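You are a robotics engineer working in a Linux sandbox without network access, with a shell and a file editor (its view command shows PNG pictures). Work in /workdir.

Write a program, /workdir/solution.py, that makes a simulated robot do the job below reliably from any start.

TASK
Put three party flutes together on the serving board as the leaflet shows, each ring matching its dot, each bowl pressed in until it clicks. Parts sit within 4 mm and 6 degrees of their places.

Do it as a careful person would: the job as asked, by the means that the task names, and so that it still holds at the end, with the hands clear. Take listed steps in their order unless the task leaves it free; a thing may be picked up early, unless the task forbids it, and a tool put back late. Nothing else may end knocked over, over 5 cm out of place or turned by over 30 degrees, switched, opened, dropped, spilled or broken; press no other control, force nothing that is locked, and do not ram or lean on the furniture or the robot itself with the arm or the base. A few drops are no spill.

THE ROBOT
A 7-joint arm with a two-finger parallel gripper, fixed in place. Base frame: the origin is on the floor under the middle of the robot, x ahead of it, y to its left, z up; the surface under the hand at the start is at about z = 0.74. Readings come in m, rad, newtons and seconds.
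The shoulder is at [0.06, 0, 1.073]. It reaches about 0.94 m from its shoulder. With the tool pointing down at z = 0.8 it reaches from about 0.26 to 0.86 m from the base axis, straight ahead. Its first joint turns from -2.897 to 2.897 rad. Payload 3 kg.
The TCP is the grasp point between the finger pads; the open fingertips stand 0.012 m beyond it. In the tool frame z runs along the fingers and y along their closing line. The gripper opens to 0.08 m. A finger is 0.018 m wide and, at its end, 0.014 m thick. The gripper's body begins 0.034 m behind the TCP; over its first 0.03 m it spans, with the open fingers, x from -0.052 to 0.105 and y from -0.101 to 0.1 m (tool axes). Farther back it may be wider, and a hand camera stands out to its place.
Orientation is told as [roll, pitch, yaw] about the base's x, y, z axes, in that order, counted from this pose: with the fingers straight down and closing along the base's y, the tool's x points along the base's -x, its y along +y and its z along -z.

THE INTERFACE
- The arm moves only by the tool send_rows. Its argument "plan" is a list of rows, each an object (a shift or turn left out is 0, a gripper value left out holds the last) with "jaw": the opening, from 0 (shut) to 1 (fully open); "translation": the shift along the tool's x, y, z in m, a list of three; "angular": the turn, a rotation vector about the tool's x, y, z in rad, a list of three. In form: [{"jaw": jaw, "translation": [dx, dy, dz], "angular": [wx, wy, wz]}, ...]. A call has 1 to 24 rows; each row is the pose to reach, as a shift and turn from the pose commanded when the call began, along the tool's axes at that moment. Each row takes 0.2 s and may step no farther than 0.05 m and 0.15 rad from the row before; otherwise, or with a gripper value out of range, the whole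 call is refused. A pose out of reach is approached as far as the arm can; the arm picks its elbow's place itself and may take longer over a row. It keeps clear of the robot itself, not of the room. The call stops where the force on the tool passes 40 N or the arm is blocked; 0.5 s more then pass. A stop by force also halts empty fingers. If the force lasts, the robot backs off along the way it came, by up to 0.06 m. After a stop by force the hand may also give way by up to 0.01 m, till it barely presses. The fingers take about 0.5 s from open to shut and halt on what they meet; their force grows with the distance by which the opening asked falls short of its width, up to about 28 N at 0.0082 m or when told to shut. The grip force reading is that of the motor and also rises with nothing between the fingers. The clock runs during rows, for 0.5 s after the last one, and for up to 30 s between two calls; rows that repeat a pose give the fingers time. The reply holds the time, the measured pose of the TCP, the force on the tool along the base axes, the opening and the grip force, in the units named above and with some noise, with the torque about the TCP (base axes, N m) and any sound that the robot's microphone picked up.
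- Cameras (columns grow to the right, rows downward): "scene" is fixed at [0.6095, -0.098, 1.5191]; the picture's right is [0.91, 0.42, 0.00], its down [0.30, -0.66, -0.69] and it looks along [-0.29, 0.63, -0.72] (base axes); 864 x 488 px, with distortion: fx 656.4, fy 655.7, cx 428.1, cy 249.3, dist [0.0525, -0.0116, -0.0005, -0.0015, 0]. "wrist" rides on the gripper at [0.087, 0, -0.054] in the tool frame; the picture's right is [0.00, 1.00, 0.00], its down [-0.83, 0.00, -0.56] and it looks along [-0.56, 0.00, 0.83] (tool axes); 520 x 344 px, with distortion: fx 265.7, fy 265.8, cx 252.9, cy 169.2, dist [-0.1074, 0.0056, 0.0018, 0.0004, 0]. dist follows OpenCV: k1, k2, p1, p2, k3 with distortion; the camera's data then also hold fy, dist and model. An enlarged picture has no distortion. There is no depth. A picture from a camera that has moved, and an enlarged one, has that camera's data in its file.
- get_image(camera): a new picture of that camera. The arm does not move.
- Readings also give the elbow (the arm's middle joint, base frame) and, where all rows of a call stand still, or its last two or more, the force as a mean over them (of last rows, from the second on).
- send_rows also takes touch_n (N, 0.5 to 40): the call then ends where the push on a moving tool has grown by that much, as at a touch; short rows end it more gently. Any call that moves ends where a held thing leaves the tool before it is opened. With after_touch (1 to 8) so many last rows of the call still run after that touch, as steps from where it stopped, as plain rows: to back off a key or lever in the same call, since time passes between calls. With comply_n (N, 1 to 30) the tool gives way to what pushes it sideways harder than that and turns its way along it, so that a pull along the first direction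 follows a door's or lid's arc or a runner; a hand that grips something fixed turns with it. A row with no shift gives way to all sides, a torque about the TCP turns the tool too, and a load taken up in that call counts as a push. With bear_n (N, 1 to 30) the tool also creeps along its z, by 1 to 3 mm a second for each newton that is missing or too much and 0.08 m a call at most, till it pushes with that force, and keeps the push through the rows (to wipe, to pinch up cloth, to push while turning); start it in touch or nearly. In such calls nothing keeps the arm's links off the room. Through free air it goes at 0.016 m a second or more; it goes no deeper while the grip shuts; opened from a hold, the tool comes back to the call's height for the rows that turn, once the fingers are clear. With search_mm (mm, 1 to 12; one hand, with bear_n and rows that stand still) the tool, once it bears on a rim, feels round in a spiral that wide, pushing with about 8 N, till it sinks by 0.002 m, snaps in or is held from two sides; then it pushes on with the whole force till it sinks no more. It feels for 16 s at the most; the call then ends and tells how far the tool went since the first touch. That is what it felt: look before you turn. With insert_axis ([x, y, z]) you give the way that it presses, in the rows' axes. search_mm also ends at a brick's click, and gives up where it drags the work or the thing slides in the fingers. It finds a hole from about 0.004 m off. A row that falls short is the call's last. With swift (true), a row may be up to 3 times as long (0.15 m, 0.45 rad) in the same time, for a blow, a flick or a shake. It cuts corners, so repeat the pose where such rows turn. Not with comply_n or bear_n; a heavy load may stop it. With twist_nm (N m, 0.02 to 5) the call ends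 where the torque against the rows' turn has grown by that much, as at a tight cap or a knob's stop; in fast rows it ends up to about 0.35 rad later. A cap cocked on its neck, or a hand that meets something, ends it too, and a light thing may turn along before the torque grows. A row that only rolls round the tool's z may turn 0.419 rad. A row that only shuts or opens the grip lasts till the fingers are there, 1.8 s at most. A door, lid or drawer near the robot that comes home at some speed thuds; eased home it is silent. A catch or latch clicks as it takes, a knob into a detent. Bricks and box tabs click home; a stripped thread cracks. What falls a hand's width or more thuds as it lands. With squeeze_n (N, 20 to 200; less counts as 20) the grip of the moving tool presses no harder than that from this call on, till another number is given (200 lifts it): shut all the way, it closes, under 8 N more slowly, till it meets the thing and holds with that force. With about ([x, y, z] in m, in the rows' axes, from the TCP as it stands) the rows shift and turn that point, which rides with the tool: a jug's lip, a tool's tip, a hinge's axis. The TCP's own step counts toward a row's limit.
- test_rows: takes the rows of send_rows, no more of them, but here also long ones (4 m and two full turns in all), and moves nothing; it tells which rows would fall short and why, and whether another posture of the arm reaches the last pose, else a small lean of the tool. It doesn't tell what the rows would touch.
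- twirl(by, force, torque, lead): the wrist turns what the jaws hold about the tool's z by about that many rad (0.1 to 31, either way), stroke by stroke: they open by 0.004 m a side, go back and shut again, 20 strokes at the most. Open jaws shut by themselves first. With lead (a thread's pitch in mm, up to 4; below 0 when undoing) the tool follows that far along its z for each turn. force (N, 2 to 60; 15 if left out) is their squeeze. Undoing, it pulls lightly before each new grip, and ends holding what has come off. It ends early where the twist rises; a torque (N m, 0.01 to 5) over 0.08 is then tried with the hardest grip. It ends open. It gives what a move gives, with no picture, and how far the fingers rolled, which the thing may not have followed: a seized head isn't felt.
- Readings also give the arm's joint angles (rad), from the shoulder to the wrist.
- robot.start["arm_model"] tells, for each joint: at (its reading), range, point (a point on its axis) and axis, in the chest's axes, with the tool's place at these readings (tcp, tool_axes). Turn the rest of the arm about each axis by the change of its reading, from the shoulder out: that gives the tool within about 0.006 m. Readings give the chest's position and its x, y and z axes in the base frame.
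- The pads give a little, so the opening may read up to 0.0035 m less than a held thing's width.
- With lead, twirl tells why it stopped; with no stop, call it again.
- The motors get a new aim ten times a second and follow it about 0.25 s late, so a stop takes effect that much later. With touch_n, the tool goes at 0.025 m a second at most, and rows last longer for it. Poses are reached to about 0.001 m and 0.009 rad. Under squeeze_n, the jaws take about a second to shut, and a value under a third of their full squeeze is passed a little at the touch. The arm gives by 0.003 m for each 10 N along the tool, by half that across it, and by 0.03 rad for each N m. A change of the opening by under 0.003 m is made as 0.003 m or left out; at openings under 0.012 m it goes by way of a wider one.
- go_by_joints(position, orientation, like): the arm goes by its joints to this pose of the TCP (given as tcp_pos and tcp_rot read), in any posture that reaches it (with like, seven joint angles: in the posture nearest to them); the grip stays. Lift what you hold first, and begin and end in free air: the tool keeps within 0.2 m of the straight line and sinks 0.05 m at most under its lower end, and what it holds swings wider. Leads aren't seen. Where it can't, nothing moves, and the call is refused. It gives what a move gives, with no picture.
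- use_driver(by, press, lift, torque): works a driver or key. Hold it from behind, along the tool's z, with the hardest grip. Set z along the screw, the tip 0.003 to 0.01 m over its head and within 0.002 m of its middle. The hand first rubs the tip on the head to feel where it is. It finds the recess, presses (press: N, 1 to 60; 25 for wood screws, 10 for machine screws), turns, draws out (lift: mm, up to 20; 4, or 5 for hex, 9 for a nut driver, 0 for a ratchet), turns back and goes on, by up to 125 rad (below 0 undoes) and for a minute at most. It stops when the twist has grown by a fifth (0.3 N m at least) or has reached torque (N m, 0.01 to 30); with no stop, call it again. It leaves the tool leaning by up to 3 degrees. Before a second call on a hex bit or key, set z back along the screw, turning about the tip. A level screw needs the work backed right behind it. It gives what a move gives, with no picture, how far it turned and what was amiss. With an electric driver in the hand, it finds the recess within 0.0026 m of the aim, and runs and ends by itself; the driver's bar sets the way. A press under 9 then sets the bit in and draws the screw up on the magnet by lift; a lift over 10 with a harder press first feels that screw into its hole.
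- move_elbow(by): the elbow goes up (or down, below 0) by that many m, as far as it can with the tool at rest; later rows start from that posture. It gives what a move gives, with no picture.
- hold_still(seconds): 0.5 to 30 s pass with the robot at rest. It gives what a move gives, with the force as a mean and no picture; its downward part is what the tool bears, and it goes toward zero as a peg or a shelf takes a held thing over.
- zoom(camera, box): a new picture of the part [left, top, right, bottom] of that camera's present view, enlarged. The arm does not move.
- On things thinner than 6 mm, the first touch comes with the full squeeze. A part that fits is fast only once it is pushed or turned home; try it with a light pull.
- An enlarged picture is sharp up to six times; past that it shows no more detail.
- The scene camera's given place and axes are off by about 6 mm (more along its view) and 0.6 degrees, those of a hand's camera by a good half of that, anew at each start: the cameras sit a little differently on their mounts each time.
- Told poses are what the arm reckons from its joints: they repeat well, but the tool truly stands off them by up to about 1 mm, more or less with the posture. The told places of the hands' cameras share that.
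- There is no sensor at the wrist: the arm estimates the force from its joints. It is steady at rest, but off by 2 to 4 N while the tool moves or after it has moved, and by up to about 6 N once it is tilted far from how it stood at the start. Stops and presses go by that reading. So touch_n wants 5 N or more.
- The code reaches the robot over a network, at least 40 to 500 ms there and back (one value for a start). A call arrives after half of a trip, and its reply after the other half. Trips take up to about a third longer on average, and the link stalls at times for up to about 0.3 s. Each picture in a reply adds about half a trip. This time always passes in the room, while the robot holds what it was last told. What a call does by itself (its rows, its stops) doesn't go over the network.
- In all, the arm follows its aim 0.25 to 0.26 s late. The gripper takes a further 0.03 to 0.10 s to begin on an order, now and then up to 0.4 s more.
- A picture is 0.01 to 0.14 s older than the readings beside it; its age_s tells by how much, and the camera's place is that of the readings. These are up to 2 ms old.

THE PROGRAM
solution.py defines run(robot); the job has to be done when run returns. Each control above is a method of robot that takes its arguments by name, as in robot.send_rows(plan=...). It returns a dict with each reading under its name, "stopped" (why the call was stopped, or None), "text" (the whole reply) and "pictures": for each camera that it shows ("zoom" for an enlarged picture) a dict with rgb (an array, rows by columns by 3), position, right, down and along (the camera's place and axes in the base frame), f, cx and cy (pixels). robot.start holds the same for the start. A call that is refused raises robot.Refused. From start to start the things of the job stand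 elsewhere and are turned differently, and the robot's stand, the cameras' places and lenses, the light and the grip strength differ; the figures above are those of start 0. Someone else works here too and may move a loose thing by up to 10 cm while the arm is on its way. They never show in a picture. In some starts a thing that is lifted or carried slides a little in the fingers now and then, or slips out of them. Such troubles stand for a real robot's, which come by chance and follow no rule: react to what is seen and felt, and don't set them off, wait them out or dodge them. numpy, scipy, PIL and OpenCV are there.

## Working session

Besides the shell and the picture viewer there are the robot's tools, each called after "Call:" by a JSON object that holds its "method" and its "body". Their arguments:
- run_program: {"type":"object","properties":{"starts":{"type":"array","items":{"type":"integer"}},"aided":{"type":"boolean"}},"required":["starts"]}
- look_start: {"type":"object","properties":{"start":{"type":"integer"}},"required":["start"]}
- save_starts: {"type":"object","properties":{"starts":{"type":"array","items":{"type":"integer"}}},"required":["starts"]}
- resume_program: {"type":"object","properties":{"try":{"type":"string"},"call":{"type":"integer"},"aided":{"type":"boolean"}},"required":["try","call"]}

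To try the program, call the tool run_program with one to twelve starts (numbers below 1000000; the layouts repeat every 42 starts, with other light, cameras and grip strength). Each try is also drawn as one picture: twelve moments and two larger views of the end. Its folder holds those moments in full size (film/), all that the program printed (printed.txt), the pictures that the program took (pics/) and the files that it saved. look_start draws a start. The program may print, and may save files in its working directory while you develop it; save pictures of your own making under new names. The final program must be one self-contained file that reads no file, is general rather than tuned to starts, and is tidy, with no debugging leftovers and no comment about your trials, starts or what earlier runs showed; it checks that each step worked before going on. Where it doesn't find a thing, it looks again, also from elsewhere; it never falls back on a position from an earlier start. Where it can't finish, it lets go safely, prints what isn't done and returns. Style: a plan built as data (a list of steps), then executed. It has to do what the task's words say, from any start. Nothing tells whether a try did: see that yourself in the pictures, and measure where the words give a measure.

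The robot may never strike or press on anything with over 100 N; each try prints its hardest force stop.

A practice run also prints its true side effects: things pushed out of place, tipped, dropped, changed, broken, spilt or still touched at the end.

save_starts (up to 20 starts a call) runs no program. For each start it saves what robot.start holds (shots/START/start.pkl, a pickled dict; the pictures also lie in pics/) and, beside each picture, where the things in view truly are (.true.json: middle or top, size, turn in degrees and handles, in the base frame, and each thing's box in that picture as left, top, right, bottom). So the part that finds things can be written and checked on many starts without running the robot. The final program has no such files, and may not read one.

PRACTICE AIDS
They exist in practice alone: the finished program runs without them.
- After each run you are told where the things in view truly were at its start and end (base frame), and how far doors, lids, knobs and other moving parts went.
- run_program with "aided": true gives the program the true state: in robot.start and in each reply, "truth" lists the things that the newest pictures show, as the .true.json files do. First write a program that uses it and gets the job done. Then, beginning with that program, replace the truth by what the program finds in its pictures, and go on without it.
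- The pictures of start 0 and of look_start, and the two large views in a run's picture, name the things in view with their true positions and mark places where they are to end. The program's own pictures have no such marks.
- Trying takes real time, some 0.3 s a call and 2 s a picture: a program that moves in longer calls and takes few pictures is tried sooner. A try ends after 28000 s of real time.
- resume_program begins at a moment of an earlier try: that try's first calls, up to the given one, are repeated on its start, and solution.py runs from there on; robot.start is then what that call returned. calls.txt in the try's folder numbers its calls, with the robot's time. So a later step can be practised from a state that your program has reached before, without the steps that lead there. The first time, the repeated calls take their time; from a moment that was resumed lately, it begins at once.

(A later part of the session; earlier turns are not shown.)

```bash
cd /workdir && cat mk.sh && wc -l src/* && cat src/a_head.py src/b_view.py src/c_arm.py
```

```text
#!/bin/bash
cd /workdir
if [ "$1" = final ]; then cat src/*.py > solution.py; else cat src/*.py dev/rec.py $@ > solution.py; fi
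python3 -c "import ast;ast.parse(open('/workdir/solution.py').read())" && python3 -c "exec(open('/workdir/solution.py').read())" && echo built
  263 src/a_head.py
  324 src/b_view.py
  157 src/c_arm.py
  214 src/d_room.py
  192 src/e_plan.py
  143 src/f_hand.py
  667 src/g_job.py
 1960 total
"""Put three party flutes together on the serving board.

The leaflet's order is kept: the feet go into the board's recesses, each ring goes
over the foot beside the dot of its colour, and the bowls, which stand upside down,
are taken from the side, turned over and pressed in until they click.

The plan is a list of steps (build_plan, at the end of this file). Each step tells whether
it is done, so that whatever is moved, slips or falls is simply taken up again.

Lengths are in metres, angles in radians and forces in newtons.
"""
import heapq
import itertools
import warnings
from collections import Counter
from contextlib import suppress
from copy import copy
from dataclasses import dataclass, replace
from functools import cached_property, lru_cache, partial
from typing import Callable

import cv2
import numpy as np
from scipy import ndimage
from scipy.optimize import least_squares
from scipy.spatial.transform import Rotation

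UP = np.array([0.0, 0.0, 1.0])
FINGERS_DOWN = np.diag([-1.0, 1.0, -1.0])
COLOURS = ("red", "teal", "purple")


class Setback(Exception):
    """A step did not go as planned and has to be taken up again."""


# ---------------------------------------------------------------- geometry

def unit(vector):
    return np.asarray(vector, float) / np.linalg.norm(vector)


def heading(angle):
    return np.array([np.cos(angle), np.sin(angle), 0.0])


def bearing(vector):
    return np.arctan2(vector[1], vector[0])


def full_circle(count):
    return np.linspace(-np.pi, np.pi, count, endpoint=False)


def turn(vector):
    return cv2.Rodrigues(np.asarray(vector, float))[0]


def turn_vector(matrix):
    return Rotation.from_matrix(matrix).as_rotvec()


def angle_between(a, b):
    return np.arctan2(np.linalg.norm(np.cross(a, b)), a @ b)


def square_to(axis):
    return unit(np.cross(axis, np.eye(3)[np.abs(axis).argmin()]))


def least_turn(a, b):
    """The smallest rotation that takes direction a to direction b."""
    about = np.cross(a, b)
    about = unit(about) if np.linalg.norm(about) > 1e-9 else square_to(a)
    return turn(about * angle_between(a, b))


def to_segment(points, a, b):
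    share = np.clip((points - a) @ (b - a) / ((b - a) @ (b - a)), 0, 1)
    return np.linalg.norm(points - a - np.outer(share, b - a), axis=1)


def hull_order(points):
    return cv2.convexHull(points.astype(np.float32), returnPoints=False)[:, 0]


def hull(points):
    return points[hull_order(points)]


def edge_normals(polygon):
    edges = np.roll(polygon, -1, axis=0) - polygon
    return edges[:, ::-1] * [1, -1] / np.linalg.norm(edges, axis=1, keepdims=True)


def outside(polygons, points):
    """Signed distance of plane points from a union of convex polygons."""
    distances = []
    for polygon in polygons:
        normals = edge_normals(polygon)
        distances.append((points @ normals.T - (normals * polygon).sum(1)).max(1))
    return np.min(distances, axis=0)


def disc(radius):
    return cv2.getStructuringElement(cv2.MORPH_ELLIPSE, (2 * radius + 1,) * 2)


def paint(mask, polygon, value=1, grow=0):
    corners = np.round(np.clip(polygon, -2e4, 2e4)).astype(np.int32)
    cv2.fillConvexPoly(mask, corners, value)
    if grow:
        cv2.polylines(mask, [corners], True, value, int(2 * grow))


@dataclass(eq=False)
class Pose:
    """A frame: its origin, and its axes as columns."""
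    place: np.ndarray
    axes: np.ndarray

    def out(self, points):
        return np.asarray(points) @ self.axes.T + self.place

    def into(self, points):
        return (np.asarray(points) - self.place) @ self.axes

    def inverse(self):
        return Pose(-self.place @ self.axes, self.axes.T)

    def shifted(self, by):
        return Pose(self.place + by, self.axes)

    def line_to(self, goal, stride=0.04, swing=0.12):
        """Evenly spaced poses that lead from here to the goal."""
        shift, spin = goal.place - self.place, turn_vector(goal.axes @ self.axes.T)
        count = int(max(np.linalg.norm(shift) / stride, np.linalg.norm(spin) / swing)) + 1
        return [Pose(self.place + shift * share, turn(spin * share) @ self.axes)
                for share in np.arange(1, count + 1) / count]


# ---------------------------------------------------------------- the things of the job

class Shape:
    """A turned shape made of convex pieces, each a list of (height, radius) in mm."""

    def __init__(self, waist, *pieces, creases=()):
        self.waist = waist / 1000                  # height of the thickest place
        self.creases = np.array(creases) / 1000    # circles that show within the outline
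        self.pieces = [np.array(piece) / 1000 for piece in pieces]
        self.length, self.radius = np.vstack(self.pieces).max(0)
        self.sections = [hull(np.vstack([piece, piece * [1, -1]])) for piece in self.pieces]

    def width(self, height):
        return 2 * max(np.interp(min(height, self.length - 0.002), *piece.T, 0, 0) for piece in self.pieces)


SHAPES = {
    "dot": Shape(0, [(0, 11), (0.1, 11)]),
    "foot": Shape(3, [(0, 27.4), (2.1, 28.7), (8.5, 7.8)], [(6, 7.8), (31.3, 7.8), (32, 7.1)], creases=[(32, 5.5)]),
    "ring": Shape(5.5, [(0, 13.8), (1.6, 15.5), (9.4, 15.5), (11, 13.8)], creases=[(11, 9.5)]),
    "bowl": Shape(45, [(0, 22.2), (12, 23.5), (30, 24), (50, 23.8), (60, 23.2), (70, 21.4), (80, 18.7),
                       (90, 15.6), (106, 5.3)],
                  [(104, 5.3), (131.5, 5.3)],
                  [(130.6, 5.3), (136.4, 6.7), (140, 6.7)],
                  [(138, 3.7), (150.5, 3.7), (152, 2.3)],
                  creases=[(0, 22.2), (3, 22.5), (106, 5.3), (140, 6.7)]),
}
PARTS = {("foot", "gold"): 3, ("bowl", "pink"): 3, **{("ring", colour): 1 for colour in COLOURS}}
PIN_LENGTH = 0.012
STEM = 0.118                               # from a bowl's rim to the middle of its stem
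RING_REST = 0.008                          # height of a ring's underside on its foot


@dataclass(eq=False)
class Thing:
    """A turned thing. A bowl's axis runs from its rim to its pin."""
    kind: str
    colour: str
    base: np.ndarray
    axis: np.ndarray

    @property
    def shape(self):
        return SHAPES[self.kind]

    @property
    def middle(self):
        return self.at(self.shape.waist)

    @property
    def sort(self):
        return self.kind, self.colour

    @property
    def standing(self):
        return self.axis[2] > 0.995

    def at(self, height):
        return self.base + height * self.axis

    def agrees_with(self, other):
        return (self.sort == other.sort and angle_between(self.axis, other.axis) < 0.08
                and np.linalg.norm(self.middle - other.middle) < (0.0065 if self.kind == "bowl" else 0.004))

    def moved(self, by):
        return replace(self, base=by.out(self.base), axis=by.axes @ self.axis)

    def circles(self, sizes, count):
        """Points round the axis for each (height, radius)."""
        across, angles = square_to(self.axis), full_circle(count)
        circle = np.outer(np.cos(angles), across) + np.outer(np.sin(angles), np.cross(self.axis, across))
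        return [self.at(height) + radius * circle for height, radius in sizes]

    def surface(self, count, girth=1.0):
        """Points round each convex piece."""
        return [np.vstack(self.circles(piece * [1, girth], count)) for piece in self.shape.pieces]

    def distance(self, points):
        offsets = points - self.base
        heights = offsets @ self.axis
        radii = np.sqrt(np.maximum((offsets ** 2).sum(1) - heights ** 2, 0))
        return outside(self.shape.sections, np.column_stack([heights, radii]))


@dataclass(eq=False)
class Board:
    """The serving board. Its frame lies in the middle of its top, x along its length."""
    frame: Pose
    colours: tuple

    SIZE = np.array([0.270, 0.104, 0.018])
    PITCH, DOT_Y, RECESS_Y, RECESS_DEPTH = 0.088, -0.037, 0.0105, 0.006

    def spot(self, colour, y, z=0.0):
        return self.frame.out([(self.colours.index(colour) - 1) * self.PITCH, y, z])

    @cached_property
    def dots(self):
        return [Thing("dot", colour, self.spot(colour, self.DOT_Y), UP) for colour in self.colours]

    def seat(self, kind, colour):
        """The part as it is to end at the dot of this colour."""
        floor = self.spot(colour, self.RECESS_Y, -self.RECESS_DEPTH)
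        if kind == "foot":
            return Thing(kind, "gold", floor, UP)
        if kind == "ring":
            return Thing(kind, colour, floor + RING_REST * UP, UP)
        rim = SHAPES["foot"].length + SHAPES["bowl"].length - PIN_LENGTH
        return Thing(kind, "pink", floor + rim * UP, -UP)

    def nudged(self, shift, angle):
        return replace(self, frame=Pose(self.frame.place + shift, turn(angle * UP) @ self.frame.axes))

    def corners(self):
        signs = np.array(list(itertools.product((-0.5, 0.5), (-0.5, 0.5), (-1, 0))))
        return self.frame.out(signs * self.SIZE)

    def distance(self, points):
        beyond = np.abs(self.frame.into(points) + UP * self.SIZE / 2) - self.SIZE / 2
        return np.linalg.norm(np.maximum(beyond, 0), axis=-1) + np.minimum(beyond.max(-1), 0)


# ---------------------------------------------------------------- seeing

# Hue, its tolerance (degrees), and the least and the greatest saturation.
TINTS = {"gold": (42, 11, 0.30, 1.1), "red": (1, 14, 0.42, 1.1), "teal": (183, 16, 0.28, 1.1),
         "purple": (269, 16, 0.25, 1.1), "pink": (2, 19, 0.11, 0.58)}
TINTED_GIRTH = 0.96                        # a bowl's clear wall mirrors at its very edge

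# How far a fit may shift a thing along x, y and z and turn it about them.
STANDING = (0.03, 0.03, 0, 0, 0, 0)
LYING = (0.03, 0.03, 0, 0, 0, 0.5)
ANYHOW = (0.02, 0.02, 0.02, 0.4, 0.4, 0.4)
NEARBY = (0.004, 0.004, 0.0003, 0, 0, 0.03)
SEATED = (0.002, 0.002, 0.002, 0.04, 0.04, 0)
# The same in the fingers, which close along y; z is the part's axis.
SLID = {"foot": (0.0003, 0.0007, 0.006, 0.003, 0.005, 0), "ring": (0.0006, 0.0007, 0.006, 0.003, 0.005, 0),
        "bowl": (0.002, 0.0007, 0.006, 0.003, 0.005, 0)}
SWUNG = (0.004, 0.0007, 0.007, 0.003, 0.15, 0)


class View:
    """A picture without lens distortion or colour cast, and the camera that took it."""

    def __init__(self, picture, mount):
        rgb = np.asarray(picture["rgb"], np.float32) / 255
        self.told = Pose(np.array(picture["position"]),
                         np.column_stack([picture[key] for key in ("right", "down", "along")]))
        self.remount(mount)
        self.focal, self.centre = picture["f"], np.array([picture["cx"], picture["cy"]])
        self.hidden = np.zeros(rgb.shape[:2], np.uint8)
        pixels = rgb[::3, ::3].reshape(-1, 3)
        pixels = pixels[(pixels.max(1) < 0.95) & (pixels.min(1) > np.maximum(0.12, 0.7 * pixels.max(1)))]
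        if len(pixels) > 500:
            rgb = rgb / np.median(pixels / pixels.mean(1, keepdims=True), axis=0)
        if picture.get("dist") is not None:
            rgb = self.straighten(rgb, picture)
        self.rgb = cv2.GaussianBlur(rgb, (0, 0), 0.7)
        self.hue, self.saturation, self.value = cv2.split(cv2.cvtColor(self.rgb, cv2.COLOR_RGB2HSV))
        self.masks = {}

    def straighten(self, rgb, picture, border=32):
        """The picture as an ideal lens would show it, with a border for what that brings in."""
        (cx, cy), (rows, columns) = self.centre, rgb.shape[:2]
        lens = np.array([[self.focal, 0, cx], [0, picture.get("fy", self.focal), cy], [0, 0, 1]])
        ideal = np.array([[self.focal, 0, cx + border], [0, self.focal, cy + border], [0, 0, 1]])
        x, y = cv2.initUndistortRectifyMap(lens, np.array(picture["dist"], float), None, ideal,
                                           (columns + 2 * border, rows + 2 * border), cv2.CV_32FC1)
        self.centre = self.centre + border
        self.hidden = ((x < 1) | (x > columns - 2) | (y < 1) | (y > rows - 2)).astype(np.uint8)
        return cv2.remap(rgb, x, y, cv2.INTER_LINEAR, borderMode=cv2.BORDER_REPLICATE)

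    def remount(self, mount):
        """Correct the camera's told pose by a shift and a turn in its own axes."""
        self.camera = Pose(self.told.out(mount[:3]), self.told.axes @ turn(mount[3:]))

    def depth(self, points):
        return self.camera.into(points)[..., 2]

    def scale(self, point):
        """Pixels per metre at a point."""
        return self.focal / max(self.depth(point), 0.02)

    def project(self, points):
        local = self.camera.into(points)
        return self.centre + self.focal * local[..., :2] / np.maximum(local[..., 2:], 0.005)

    def rays(self, pixels):
        return (np.asarray(pixels) - self.centre) / self.focal @ self.camera.axes[:, :2].T + self.camera.axes[:, 2]

    def on_level(self, pixels, height):
        """Where the rays through pixels meet a level plane."""
        rays = self.rays(pixels)
        return self.camera.place + rays * (height - self.camera.place[2]) / np.minimum(rays[..., 2:], -1e-3)

    def sample(self, image, pixels, beyond=0):
        return ndimage.map_coordinates(image, [pixels[..., 1], pixels[..., 0]], np.float32, 1, cval=beyond)

    def shows(self, pixels):
        return self.sample(self.hidden, pixels, beyond=1) < 0.5

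    def hide(self, boxes, balls):
        """Mark the pixels that the robot covers."""
        for corners in boxes:
            if self.depth(corners).min() > 0.02:
                paint(self.hidden, hull(self.project(corners)), grow=3)
        for *centre, radius in balls:
            if self.depth(centre) > 3 * radius:
                pixel = np.round(self.project(centre)).astype(int).tolist()
                cv2.circle(self.hidden, pixel, int((radius + 0.015) * self.scale(centre)), 1, -1)

    def mask(self, colour, lax=False):
        """The pixels of a colour; if lax, also where it is washed out, and with a bowl's gilt rim."""
        if (colour, lax) not in self.masks:
            hue, tolerance, least, most = TINTS[colour]
            mask = ((np.abs((self.hue - hue + 180) % 360 - 180) < tolerance) & (self.value > 0.08)
                    & (self.saturation > (min(least, 0.25) if lax else least)) & (self.saturation < most))
            if lax and colour == "pink":
                mask |= (self.hue < 53) & (self.saturation > 0.3)
            self.masks[colour, lax] = mask.astype(np.uint8)
        return self.masks[colour, lax]

    def plain(self, grey):
        """Pixels that look like bare table of the given brightness."""
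        shade = np.log(cv2.GaussianBlur(self.value, (0, 0), 1.0) / grey + 1e-3)
        even = cv2.morphologyEx(shade, cv2.MORPH_GRADIENT, disc(1)) < 0.14
< truncated lines 381-467 >
....5, 1.5)
        return pixels[rows] + (steps[best] + 0.5 * fine)[:, None] * normals[rows], max(shown.sum(), 0.3 * len(shown))

    def misfit(self, thing, edges):
        """Distances of edge pixels from the thing's outline, in units of what a good fit leaves."""
        leeway = 0.0007 if thing.kind == "bowl" else 0.0003
        return outside(self.outlines(thing), edges) / max(0.5, leeway * self.scale(thing.middle))

    def support(self, thing):
        """The share of the thing's expected outline that the picture bears out."""
        edges, expected = self.edges(thing, 0.003)
        return np.sum(np.abs(self.misfit(thing, edges)) < 3) / expected

    def likeness(self, thing):
        """How well the picture bears out a thing, from 0 to 2: by its outline, and by the colour within."""
        tinted = self.mask(thing.colour, lax=True)[self.cover([thing]) > self.hidden]
        return self.support(thing) + tinted.sum() / max(tinted.size, 1)

    def spill(self, thing, others):
        """The share of the thing's outline beyond which a like colour goes on, other things apart."""
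        pixels, normals = self.rim(thing)
        pixels = pixels + (3 + 0.003 * self.scale(thing.middle)) * normals
        hue, tolerance, least, _ = TINTS[thing.colour]
        like = (np.abs((self.hue - hue + 180) % 360 - 180) < tolerance + 10) & (self.saturation > 0.8 * least)
        return self.sample(like & ~self.hidden & ~self.cover(others, 0.003), pixels).mean()

    def blobs(self, mask, least):
        """The middles and half widths of the thick places in a mask, thickest first."""
        thickness = cv2.distanceTransform(mask, cv2.DIST_L2, 5)
        for _ in range(25):
            _, half_width, _, pixel = cv2.minMaxLoc(thickness)
            if half_width < least:
                return
            yield np.array(pixel, float), half_width
            cv2.circle(thickness, pixel, int(1.8 * half_width) + 1, 0, -1)


def soften(misfit):
    """Residuals that give stray edge pixels little say."""
    return np.sign(misfit) * np.sqrt(np.log1p(misfit ** 2))


def adjust(views, build, count, reaches):
    """The values, each of spread 1, for which the things build(values) lie on their pictured outlines."""
    values = np.zeros(count)
    for reach in reaches:
        found = [(view, index, view.edges(thing, reach)[0])
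                 for index, thing in enumerate(build(values)) for view in views]

        def residuals(trial):
            things, slack = build(trial), reach / reaches[-1]
            return np.concatenate([trial / slack] + [soften(view.misfit(things[index], edges) / slack)
                                                     for view, index, edges in found if len(edges)])

        def slopes(trial):
            here = residuals(trial)
            return np.column_stack([(residuals(trial + step) - here) / 1e-3 for step in 1e-3 * np.eye(count)])

        values = least_squares(residuals, values, slopes, method="lm", max_nfev=10, ftol=1e-3).x
    return values


def fit(views, thing, freedom, axes=np.eye(3), reaches=(0.012, 0.005, 0.002)):
    """The thing, moved within the given freedom (along the given axes) onto its pictured outline."""
    freedom = np.array(freedom, float)
    free = np.flatnonzero(freedom)

    def build(values):
        change = np.zeros(6)
        change[free] = values * freedom[free]
        spin = turn(axes @ change[3:])
        return [thing.moved(Pose(thing.middle + axes @ change[:3] - spin @ thing.middle, spin))]

    return build(adjust(views, build, len(free), reaches))[0]


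def match(view, thing, freedom, frame=None, crowd=1500):
    """The thing, moved in a frame so that all its contours lie on the picture's edges, and how well they do.

    This is finer than a fit to the thing's colour. A crowd of trial moves is bred from its best members
    while the picture is made ever sharper.
    """
    def moves(trials):
        spins = Rotation.from_rotvec((trials * freedom)[:, 3:] @ frame.axes.T).as_matrix()
        return frame.out((trials * freedom)[:, :3]) - spins @ frame.place, spins

    frame, dice = frame or Pose(thing.middle, np.eye(3)), np.random.default_rng(0)
    best, core = Pose(np.zeros(3), np.eye(3)), np.vstack(thing.surface(8, 0.75))
    trials = dice.normal(size=(2 * crowd, 6)) * dice.uniform(0, 1.5, (2 * crowd, 1))
    for blur in np.geomspace(3.5, 0.3, 14):
        moved = thing.moved(best)
        points, normals = view.trace(view.loops(moved, tinted=False), 400, moved.circles(thing.shape.creases, 48))
        shown = view.shows(view.project(points))
        if shown.sum() < 40:
            return thing, 0.0
        shifts, spins = moves(trials)
        contours, cores = (part @ spins.transpose(0, 2, 1) + shifts[:, None]
                           for part in (best.into(points[shown]), core))
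        scores = view.agreement(contours, normals[shown], blur) * np.clip(2.5 * view.tint(cores, thing.colour), 0.1, 1)
        order = np.argsort(-scores / np.prod(1 + trials ** 2, axis=1) ** 0.04)[:40]
        best = Pose(shifts[order[0]], spins[order[0]])
        a, b, c = trials[dice.choice(order, (3, crowd))]
        trials = np.vstack([trials[order], a + 0.6 * (b - c) + 0.02 * blur * dice.normal(size=(crowd, 6))])
    return thing.moved(best), scores[order[0]]


def fit_board(views, board, shift=0.01, angle=0.1):
    def build(values):
        return board.nudged(np.r_[shift * values[:2], 0], angle * values[2])

    return build(adjust(views, lambda values: build(values).dots, 3, (0.008, 0.002)))


def find_board(view, top):
    """The board in a view: three evenly spaced dots in a row with dark recesses beside them."""
    spots = []
    for colour in COLOURS:
        seen = [(view.on_level(pixel, top), size) for pixel, size in view.blobs(view.mask(colour), 1.5)]
        spots.append([spot for spot, size in seen if 0.3 < size / view.scale(spot) / SHAPES["dot"].radius < 1.5])
    for trio in itertools.product(*spots):
        for order in itertools.permutations(range(3)):
            first, middle, last = (trio[index] for index in order)
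            if (abs(np.linalg.norm(last - first) - 2 * Board.PITCH) > 0.014
                    or np.linalg.norm((first + last) / 2 - middle) > 0.008):
                continue
            axes = turn(bearing(last - first) * UP)
            board = Board(Pose(middle - Board.DOT_Y * axes[:, 1], axes), tuple(COLOURS[index] for index in order))
            row = board.frame.out([[k * Board.PITCH / 2, Board.RECESS_Y, 0] for k in range(-2, 3)])
            whiteness = view.sample(view.rgb.min(2), view.project(row))
            if whiteness[1::2].mean() > 1.3 * whiteness[::2].mean():
                return fit_board([view], board)
    return None


# ---------------------------------------------------------------- the arm's model

OPEN, SHUT = 0.08, 0.004
LENS = np.array([0.087, 0.0, -0.054])      # the wrist camera in the tool frame
LENS_SLANT = 0.598                         # between the camera's view and the tool's z
POST = np.array([[-0.175, 0.16, 0.7], [-0.175, 0.16, 1.7]])     # on the robot's own stand

# The hand as boxes in the tool frame: the ranges of x, y and z.
HAND = [((-0.025, 0.025), (-0.102, 0.102), (-0.060, -0.034)),
        ((-0.032, 0.032), (-0.104, 0.104), (-0.140, -0.060)),
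        ((-0.052, -0.028), (-0.018, 0.018), (-0.082, -0.041)),
        ((0.030, 0.072), (-0.006, 0.006), (-0.100, -0.068)),
        ((0.070, 0.105), (-0.015, 0.015), (-0.077, -0.040))]
WRIST = np.array([[0, 0, z, 0.048] for z in np.linspace(-0.25, -0.125, 6)])


def hand_boxes(opening):
    """The hand with its fingers at this opening."""
    boxes = list(HAND)
    for side in (-1, 1):
        for half_width, inner, outer, z in ((0.009, 0, 0.015, (-0.007, 0.012)),
                                            (0.0105, 0.008, 0.027, (-0.034, -0.007))):
            y = (side * (opening / 2 + inner), side * (opening / 2 + outer))
            boxes.append(((-half_width, half_width), y, z))
    return boxes


@lru_cache(maxsize=32)
def hand_skin(opening):
    """Points about a centimetre apart all over the hand, in the tool frame."""
    skin = []
    for box in hand_boxes(opening):
        lines = [np.linspace(a, b, int(abs(b - a) / 0.013) + 2) for a, b in box]
        lattice = np.stack(np.meshgrid(*lines, indexing="ij"), axis=-1)
        on_skin = np.ones(lattice.shape[:3], bool)
        on_skin[1:-1, 1:-1, 1:-1] = False
        skin.append(lattice[on_skin])
    return np.vstack(skin)


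def hand_balls(pose, opening, held=None):
    """The hand and what it holds as rows of (x, y, z, radius)."""
    points = np.vstack([hand_skin(round(opening, 3))] + (held.surface(10) if held else []))
    balls = np.vstack([np.pad(points, ((0, 0), (0, 1))), WRIST])
    return np.column_stack([pose.out(balls[:, :3]), balls[:, 3]])


def turns(axis, angles):
    return Rotation.from_rotvec(np.outer(angles, axis)).as_matrix()


def angle_about(axis, a, b):
    return np.arctan2(np.cross(a, b) @ axis, (a * b).sum(-1) - (a @ axis) * (b @ axis))


def two_turns(first, second, a, b, branch):
    """Angles x and y with turn(x * first) @ turn(y * second) @ a = b, and where they exist."""
    cosine, normal = first @ second, np.cross(first, second)
    u = (b @ first - cosine * (a @ second)) / (1 - cosine ** 2)
    v = (a @ second - cosine * (b @ first)) / (1 - cosine ** 2)
    rest = ((a * a).sum(-1) - u ** 2 - v ** 2 - 2 * u * v * cosine) / (normal @ normal)
    between = np.outer(u, first) + np.outer(v, second) + np.outer(branch * np.sqrt(rest.clip(0)), normal)
    return angle_about(first, between, b), angle_about(second, a, between), rest > 0


class Arm:
    """The arm's kinematics and bulk."""

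    def __init__(self, start):
        model = start["arm_model"]
        chest = Pose(np.array(start["chest position"]), np.array(start["chest axes"]).T)
        self.zero = np.array(model["at"])
        self.low, self.high = np.array(model["range"]).T
        self.low[3] = max(self.low[3], 0.5)        # the elbow is not to be stretched,
        self.low[5] = max(self.low[5], -0.15)      # nor the wrist bent backwards,
        self.high[5] = min(self.high[5], 2.4)      # nor the hand folded onto the forearm
        self.points = chest.out(model["point"])
        self.axes = np.array([unit(chest.axes @ axis) for axis in model["axis"]])
        self.rest = Pose(chest.out(model["tcp"]), turn(turn_vector(chest.axes @ np.array(model["tool_axes"]).T)))
        shoulder, _, upper, elbow, wrist = self.points[:5]
        hinge, along, side = self.axes[3:6]
        self.links = [(2, np.linspace(shoulder, upper, 5)[2:], 0.07),
                      (3, np.linspace(elbow - 0.055 * hinge, elbow + 0.055 * hinge, 2), 0.07),
                      (4, np.linspace(wrist - 0.3 * along, wrist, 7), 0.06),
                      (4, np.linspace(wrist - 0.18 * along, wrist, 5) + 0.075 * side, 0.058)]

    def frames(self, joints):
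        """How each link has moved from where the model was told."""
        frames, frame = [], Pose(np.zeros(3), np.eye(3))
        for point, axis, angle in zip(self.points, self.axes, joints - self.zero):
            spin = turn(axis * angle)
            frame = Pose(frame.out(point - spin @ point), frame.axes @ spin)
            frames.append(frame)
        return frames

    def tool(self, joints):
        last = self.frames(joints)[-1]
        return Pose(last.out(self.rest.place), last.axes @ self.rest.axes)

    def balls(self, joints):
        frames = self.frames(joints)
        return np.vstack([np.column_stack([frames[link].out(centres), np.full(len(centres), radius)])
                          for link, centres, radius in self.links])

    def leeway(self, joints):
        return np.minimum(joints - self.low, self.high - joints)

    def own_gap(self, joints, hand):
        """How far the hand and the forearm keep from the rest of the robot."""
        links, shoulder = self.balls(joints), self.points[0]
        upper = self.frames(joints)[2].out(self.points[2])
        tests = [(np.vstack([hand, links[-9:]]), shoulder - 0.3 * UP, shoulder, 0.13),
                 (hand, shoulder, upper, 0.09),
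                 (np.vstack([hand, links]), *POST, 0.04)]
        return min((to_segment(balls[:, :3], a, b) - balls[:, 3]).min() - radius for balls, a, b, radius in tests)

    def postures(self, pose):
        """The joint angles that reach a pose, solved for a sweep of the last joint."""
        sweep = np.linspace(self.low[6], self.high[6], 100) - self.zero[6]
        d7, wrist_branch, shoulder_branch = (grid.ravel() for grid in np.meshgrid(sweep, (-1, 1), (-1, 1)))
        axes, (shoulder, _, _, elbow, wrist, _, flange) = self.axes, self.points
        whole = pose.axes @ self.rest.axes.T
        six = whole @ turns(axes[6], -d7)
        back = shoulder - pose.place - whole @ (flange - self.rest.place) - six @ (wrist - flange)
        fore, upper = wrist - elbow, shoulder - elbow
        cosine = (fore @ fore + upper @ upper - (back ** 2).sum(1)) / (2 * np.sqrt((fore @ fore) * (upper @ upper)))
        d4 = angle_about(axes[3], fore, upper) - np.arccos(cosine.clip(-1, 1))
        d5, d6, solved = two_turns(axes[4], axes[5], np.einsum("nji,nj->ni", six, back),
                                   turns(axes[3], -d4) @ upper - fore, wrist_branch)
        three = six @ turns(axes[5], -d6) @ turns(axes[4], -d5) @ turns(axes[3], -d4)
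        d1, d2, _ = two_turns(axes[0], axes[1], axes[2], three @ axes[2], shoulder_branch)
        d3 = angle_about(axes[2], axes[3], turns(axes[1], -d2) @ turns(axes[0], -d1) @ three @ axes[3])
        middle = (self.low + self.high) / 2
        joints = self.zero + np.column_stack([d1, d2, d3, d4, d5, d6, d7])
        joints = (joints - middle + np.pi) % (2 * np.pi) - np.pi + middle
        return joints[solved & (np.abs(cosine) < 1) & (self.leeway(joints).min(1) > 0.08)]

    def follow(self, joints, poses):
        """The postures along these poses when the joints move as little as they can, as far as they get."""
        path = []
        for pose in poses:
            for _ in range(8):
                frames = self.frames(joints)
                place = frames[-1].out(self.rest.place)
                miss = np.r_[pose.place - place, turn_vector(pose.axes @ (frames[-1].axes @ self.rest.axes).T)]
                if np.abs(miss).max() < 3e-4:
                    break
                axes = np.array([frame.axes @ axis for frame, axis in zip(frames, self.axes)])
                levers = place - np.array([frame.out(point) for frame, point in zip(frames, self.points)])
                rates = np.hstack([np.cross(axes, levers), axes])
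                joints = joints + rates @ np.linalg.solve(rates.T @ rates + 1e-5 * np.eye(6), miss)
            if np.abs(miss).max() >= 3e-4 or self.leeway(joints).min() < 0.03:
                break
            path.append(joints)
        return path
```

```bash
cd /workdir && cat src/d_room.py
```

```text
# ---------------------------------------------------------------- what is known of the table

CELL = 0.01
GRID = np.stack(np.meshgrid(*[np.arange(-1.3, 1.3, CELL)] * 2, [0.0]), axis=-1)[:, :, 0]
CLUTTER_HEIGHT = 0.29                      # taken for all that is not seen to be bare table
REACH = 0.97
FARTHEST_MOVE = 0.13                       # of a thing that someone else puts elsewhere


class Room:
    """The board, the parts, and where the table is free."""

    def __init__(self, scene):
        self.table = 0.74
        self.scene_camera = scene.camera.place
        self.centre = scene.on_level(scene.centre, self.table)
        self.board = None
        self.loose = []
        self.seated = set()
        self.mistaken = []                 # sightings that a closer look did not bear out
        self.in_scene = set()              # things that the scene camera has shown
        self.bare = np.zeros(GRID.shape[:2], bool)
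        self.to_clutter = self.to_brink = np.full(GRID.shape[:2], -1.0)

    @property
    def seats(self):
        return [self.board.seat(*step) for step in sorted(self.seated)]

    def parts(self, sort):
        return [thing for thing in self.loose if thing.sort == sort]

    def missing(self, held):
        known = [thing.sort for thing in self.loose + self.seats + [held] if thing]
        return [sort for sort, count in PARTS.items() if known.count(sort) < count]

    def remember(self, thing):
        self.loose = [other for other in self.loose if other.sort != thing.sort
                      or np.linalg.norm(other.middle - thing.middle) > 1.6 * thing.shape.radius] + [thing]

    def enter(self, thing):
        """Note a part that was searched for: it may be in its place after all."""
        steps = {(thing.kind, colour) for colour in COLOURS if thing.agrees_with(self.board.seat(thing.kind, colour))}
        self.seated |= steps
        if not steps:
            self.remember(thing)

    def forget(self, thing):
        self.loose = [other for other in self.loose if other is not thing]

    def at_rest(self, thing):
        """The thing as it would come to rest on the table or the board's top from this pose."""
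        lying = thing.kind == "bowl" and thing.axis[2] < 0.9
        axis = heading(bearing(thing.axis)) if lying else UP
        ground = np.r_[thing.middle[:2], self.table]
        if self.board.distance(ground) < 0.001:
            ground[2] += Board.SIZE[2]
        middle = ground + (thing.shape.radius if lying else thing.shape.waist) * UP
        return replace(thing, base=middle - thing.shape.waist * axis, axis=axis)

    def bears(self, thing, doubt=0.008):
        """Whether a thing could be where it seems: neither sunk into the table or the board, nor up in the air."""
        points = np.vstack(thing.surface(16))
        return -doubt < min(points[:, 2].min() - self.table, self.board.distance(points).min()) < 0.04

    def plain(self, view):
        """The pixels of a view that show bare table."""
        cells = GRID + self.table * UP
        likely = self.bare if self.bare.any() else np.abs(np.linalg.norm(GRID, axis=-1) - 0.62) < 0.15
        pixels = view.project(cells[likely & (np.linalg.norm(cells - self.centre, axis=-1) < 0.5)])
        pixels = pixels[view.shows(pixels)]
        greys = view.sample(view.value, pixels) if len(pixels) > 50 else view.value
        return view.plain(np.percentile(greys, 45))

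    def chart(self, view):
        """Add to the map the bare table that a view shows joined to what is known of it."""
        cells = GRID + self.table * UP
        for thing in self.loose:
            top = thing.at(thing.shape.length) + 1e-6
            nearness = to_segment(GRID.reshape(-1, 3)[:, :2], thing.base[:2], top[:2]).reshape(self.bare.shape)
            self.bare |= nearness < thing.shape.radius + 0.018
        if self.board:
            self.bare |= self.board.distance(cells) < 0.03
        count, patches = cv2.connectedComponents(self.plain(view) & ~view.hidden, connectivity=4)
        steep = view.camera.place[2] - self.table > 0.42 * np.linalg.norm(cells - view.camera.place, axis=-1)
        pixels = view.project(cells)
        labels = ndimage.map_coordinates(patches, [pixels[..., 1], pixels[..., 0]], order=0) * steep
        joined = np.bincount(labels[self.bare], minlength=count) > 12
        self.bare |= joined[labels] & (labels > 0)

    def measure_room(self):
        """Work out how far each cell is from unknown things, and from those or the table's edge."""
        table = ndimage.binary_opening(self.bare, iterations=2)
        radii = np.linalg.norm(GRID, axis=-1)
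        sectors = np.degrees(np.arctan2(GRID[..., 1], GRID[..., 0]) + np.pi).astype(int) // 2
        edge = np.full(sectors.max() + 1, 0.6)
        np.minimum.at(edge, sectors[table], radii[table])
        clutter = ndimage.binary_opening(~self.bare & (radii > edge[sectors]), np.ones((3, 3)), border_value=1)
        distance = ndimage.distance_transform_edt
        self.to_clutter = CELL * (distance(~clutter) - distance(clutter))
        self.to_brink = CELL * distance(~clutter & (radii > edge[sectors]))

    @staticmethod
    def read(chart, points):
        cells = (points - GRID[0, 0]) / CELL
        return ndimage.map_coordinates(chart, [cells[..., 1], cells[..., 0]], order=1, mode="nearest")

    def sideroom(self):
        """A function that tells roughly how much level room balls have when they are shifted in many ways."""
        relief = np.where(self.to_clutter < 0, self.table + CLUTTER_HEIGHT, 0).astype(np.float32)
        solids = [np.vstack(thing.surface(12)) for thing in self.loose + self.seats]
        for points in sorted(solids + ([self.board.corners()] if self.board else []), key=lambda p: p[:, 2].max()):
            paint(relief, hull((points - GRID[0, 0])[:, :2] / CELL), round(points[:, 2].max(), 3))
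        tops = np.unique(relief[relief > 0])
        tiers = np.array([CELL * ndimage.distance_transform_edt(relief < top) for top in tops] + [relief * 0 + 1])

        def room(balls, shifts):
            cells = np.rint((balls[:, :2] + shifts[..., None, :2] - GRID[0, 0, :2]) / CELL).astype(int)
            cells = cells.clip(0, len(GRID) - 1)
            tier = np.searchsorted(tops, balls[:, 2] - balls[:, 3] - 0.015)
            return tiers[tier, cells[..., 1], cells[..., 0]] - balls[:, 3]

        return room

    def gaps(self, balls):
        """How much room these balls leave, beyond the least that is needed: to clutter, then to each known thing."""
        points, radii = balls[:, :3], balls[:, 3]
        heights = points[:, 2] - self.table
        gaps = [(np.maximum(self.read(self.to_clutter, points), heights - CLUTTER_HEIGHT) - radii).min(),
                (heights - radii).min() - 0.001,
                (np.linalg.norm(points - self.scene_camera, axis=1) - radii).min() - 0.05]
        if self.board:
            gaps.append((self.board.distance(points) - radii).min() - 0.001)
        for thing in self.loose + self.seats:
            rough = to_segment(points, thing.base, thing.at(thing.shape.length)) - radii - thing.shape.radius
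            near = rough < 0.04
            gaps.append((thing.distance(points[near]) - radii[near]).min() - 0.004 if near.any() else rough.min())
        return np.array(gaps)

    def free_spots(self, near):
        """Roomy places on the table, well apart, the best first."""
        cells = GRID[::3, ::3].reshape(-1, 3) + self.table * UP
        room = np.minimum(self.read(self.to_brink, cells), self.board.distance(cells))
        for thing in self.loose:
            room = np.minimum(room, thing.distance(cells))
        cost = (np.linalg.norm((cells - near)[:, :2], axis=1) - 6 * np.minimum(room, 0.15)
                + 2 * np.abs(np.linalg.norm(cells[:, :2], axis=1) - 0.6))
        spots = []
        for cell in cells[room > 0.05][np.argsort(cost[room > 0.05])]:
            if all(np.linalg.norm(cell - spot) > 0.07 for spot in spots):
                spots.append(cell)
        return spots[:12]

    def gone(self, view, things, fixed):
        """Those of the things whose places a view shows empty. The fixed camera may never have shown some."""
        absent = []
        for thing in things:
            presence = view.presence(thing)
            if presence is None:
                continue
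            if fixed and presence > 0.65:
                self.in_scene.add(thing)
            if presence < 0.4 and (thing in self.in_scene or not fixed):
                absent.append(thing)
        return absent

    def suspects(self, view, sort, known):
        """Pixels where a part of this sort may lie on the table or the board, besides the known things."""
        shape = SHAPES[sort[0]]
        ground = self.plain(view)
        if self.board:
            paint(ground, hull(view.project(self.board.corners())), grow=2)
        alike = [thing for thing in known if thing.colour == sort[1] or {thing.colour, sort[1]} == {"red", "pink"}]
        mask = view.mask(sort[1]) & ~view.hidden & ~view.cover(alike, 0.002)
        mask = ndimage.binary_fill_holes(cv2.morphologyEx(mask, cv2.MORPH_CLOSE, disc(1))).astype(np.uint8)
        around = np.array([heading(angle)[:2] for angle in full_circle(24)])
        for pixel, half_width in view.blobs(mask, 2):
            place = view.on_level(pixel, self.table + shape.waist)
            radius = shape.radius * view.scale(place)
            if (0.35 < half_width / radius < 2.2 and np.linalg.norm(place[:2]) < REACH
                    and view.sample(ground, pixel + (1.8 * radius + 3) * around).mean() > 0.25):
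                yield pixel

    def detect(self, view, sort, known):
        """The parts of a sort that stand upright on the table in a view."""
        found = []
        for pixel in self.suspects(view, sort, known):
            if any(outside(view.outlines(thing), pixel[None])[0] < 0 for thing in found):
                continue
            waist = SHAPES[sort[0]].waist
            thing = fit([view], Thing(*sort, view.on_level(pixel, self.table + waist) - waist * UP, UP), STANDING)
            on_board = self.board and self.board.distance(thing.base) < 0.6 * thing.shape.radius
            ruled_out = any(other.sort == sort and np.linalg.norm(other.base - thing.base) < 0.012
                            for other in found + self.mistaken)
            if (not on_board and not ruled_out and view.support(thing) > 0.62 and view.presence(thing)
                    and view.spill(thing, known + self.loose) < (0.3 if thing.kind == "bowl" else 0.12)):
                found.append(thing)
        return found

    def observe(self, view, held=None, fixed=False):
        """Bring the list of loose parts up to date with a view; tell whether any of them has moved."""
        gone = self.gone(view, self.loose, fixed)
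        self.loose = [thing for thing in self.loose if thing not in gone]
        known = self.seats + [thing for thing in self.loose if not thing.standing] + ([held] if held else [])
        changed = bool(gone)
        for sort in self.missing(held) if fixed else PARTS:
            for thing in self.detect(view, sort, known + (self.board.dots if self.board else [])):
                apart = min((np.linalg.norm(other.base - thing.base) for other in self.parts(sort)), default=np.inf)
                new = apart > 0.012 and (apart < FARTHEST_MOVE or sort in self.missing(held))
                if new or apart <= 0.012 and not fixed:
                    self.remember(thing)
                changed |= new
        return changed
```

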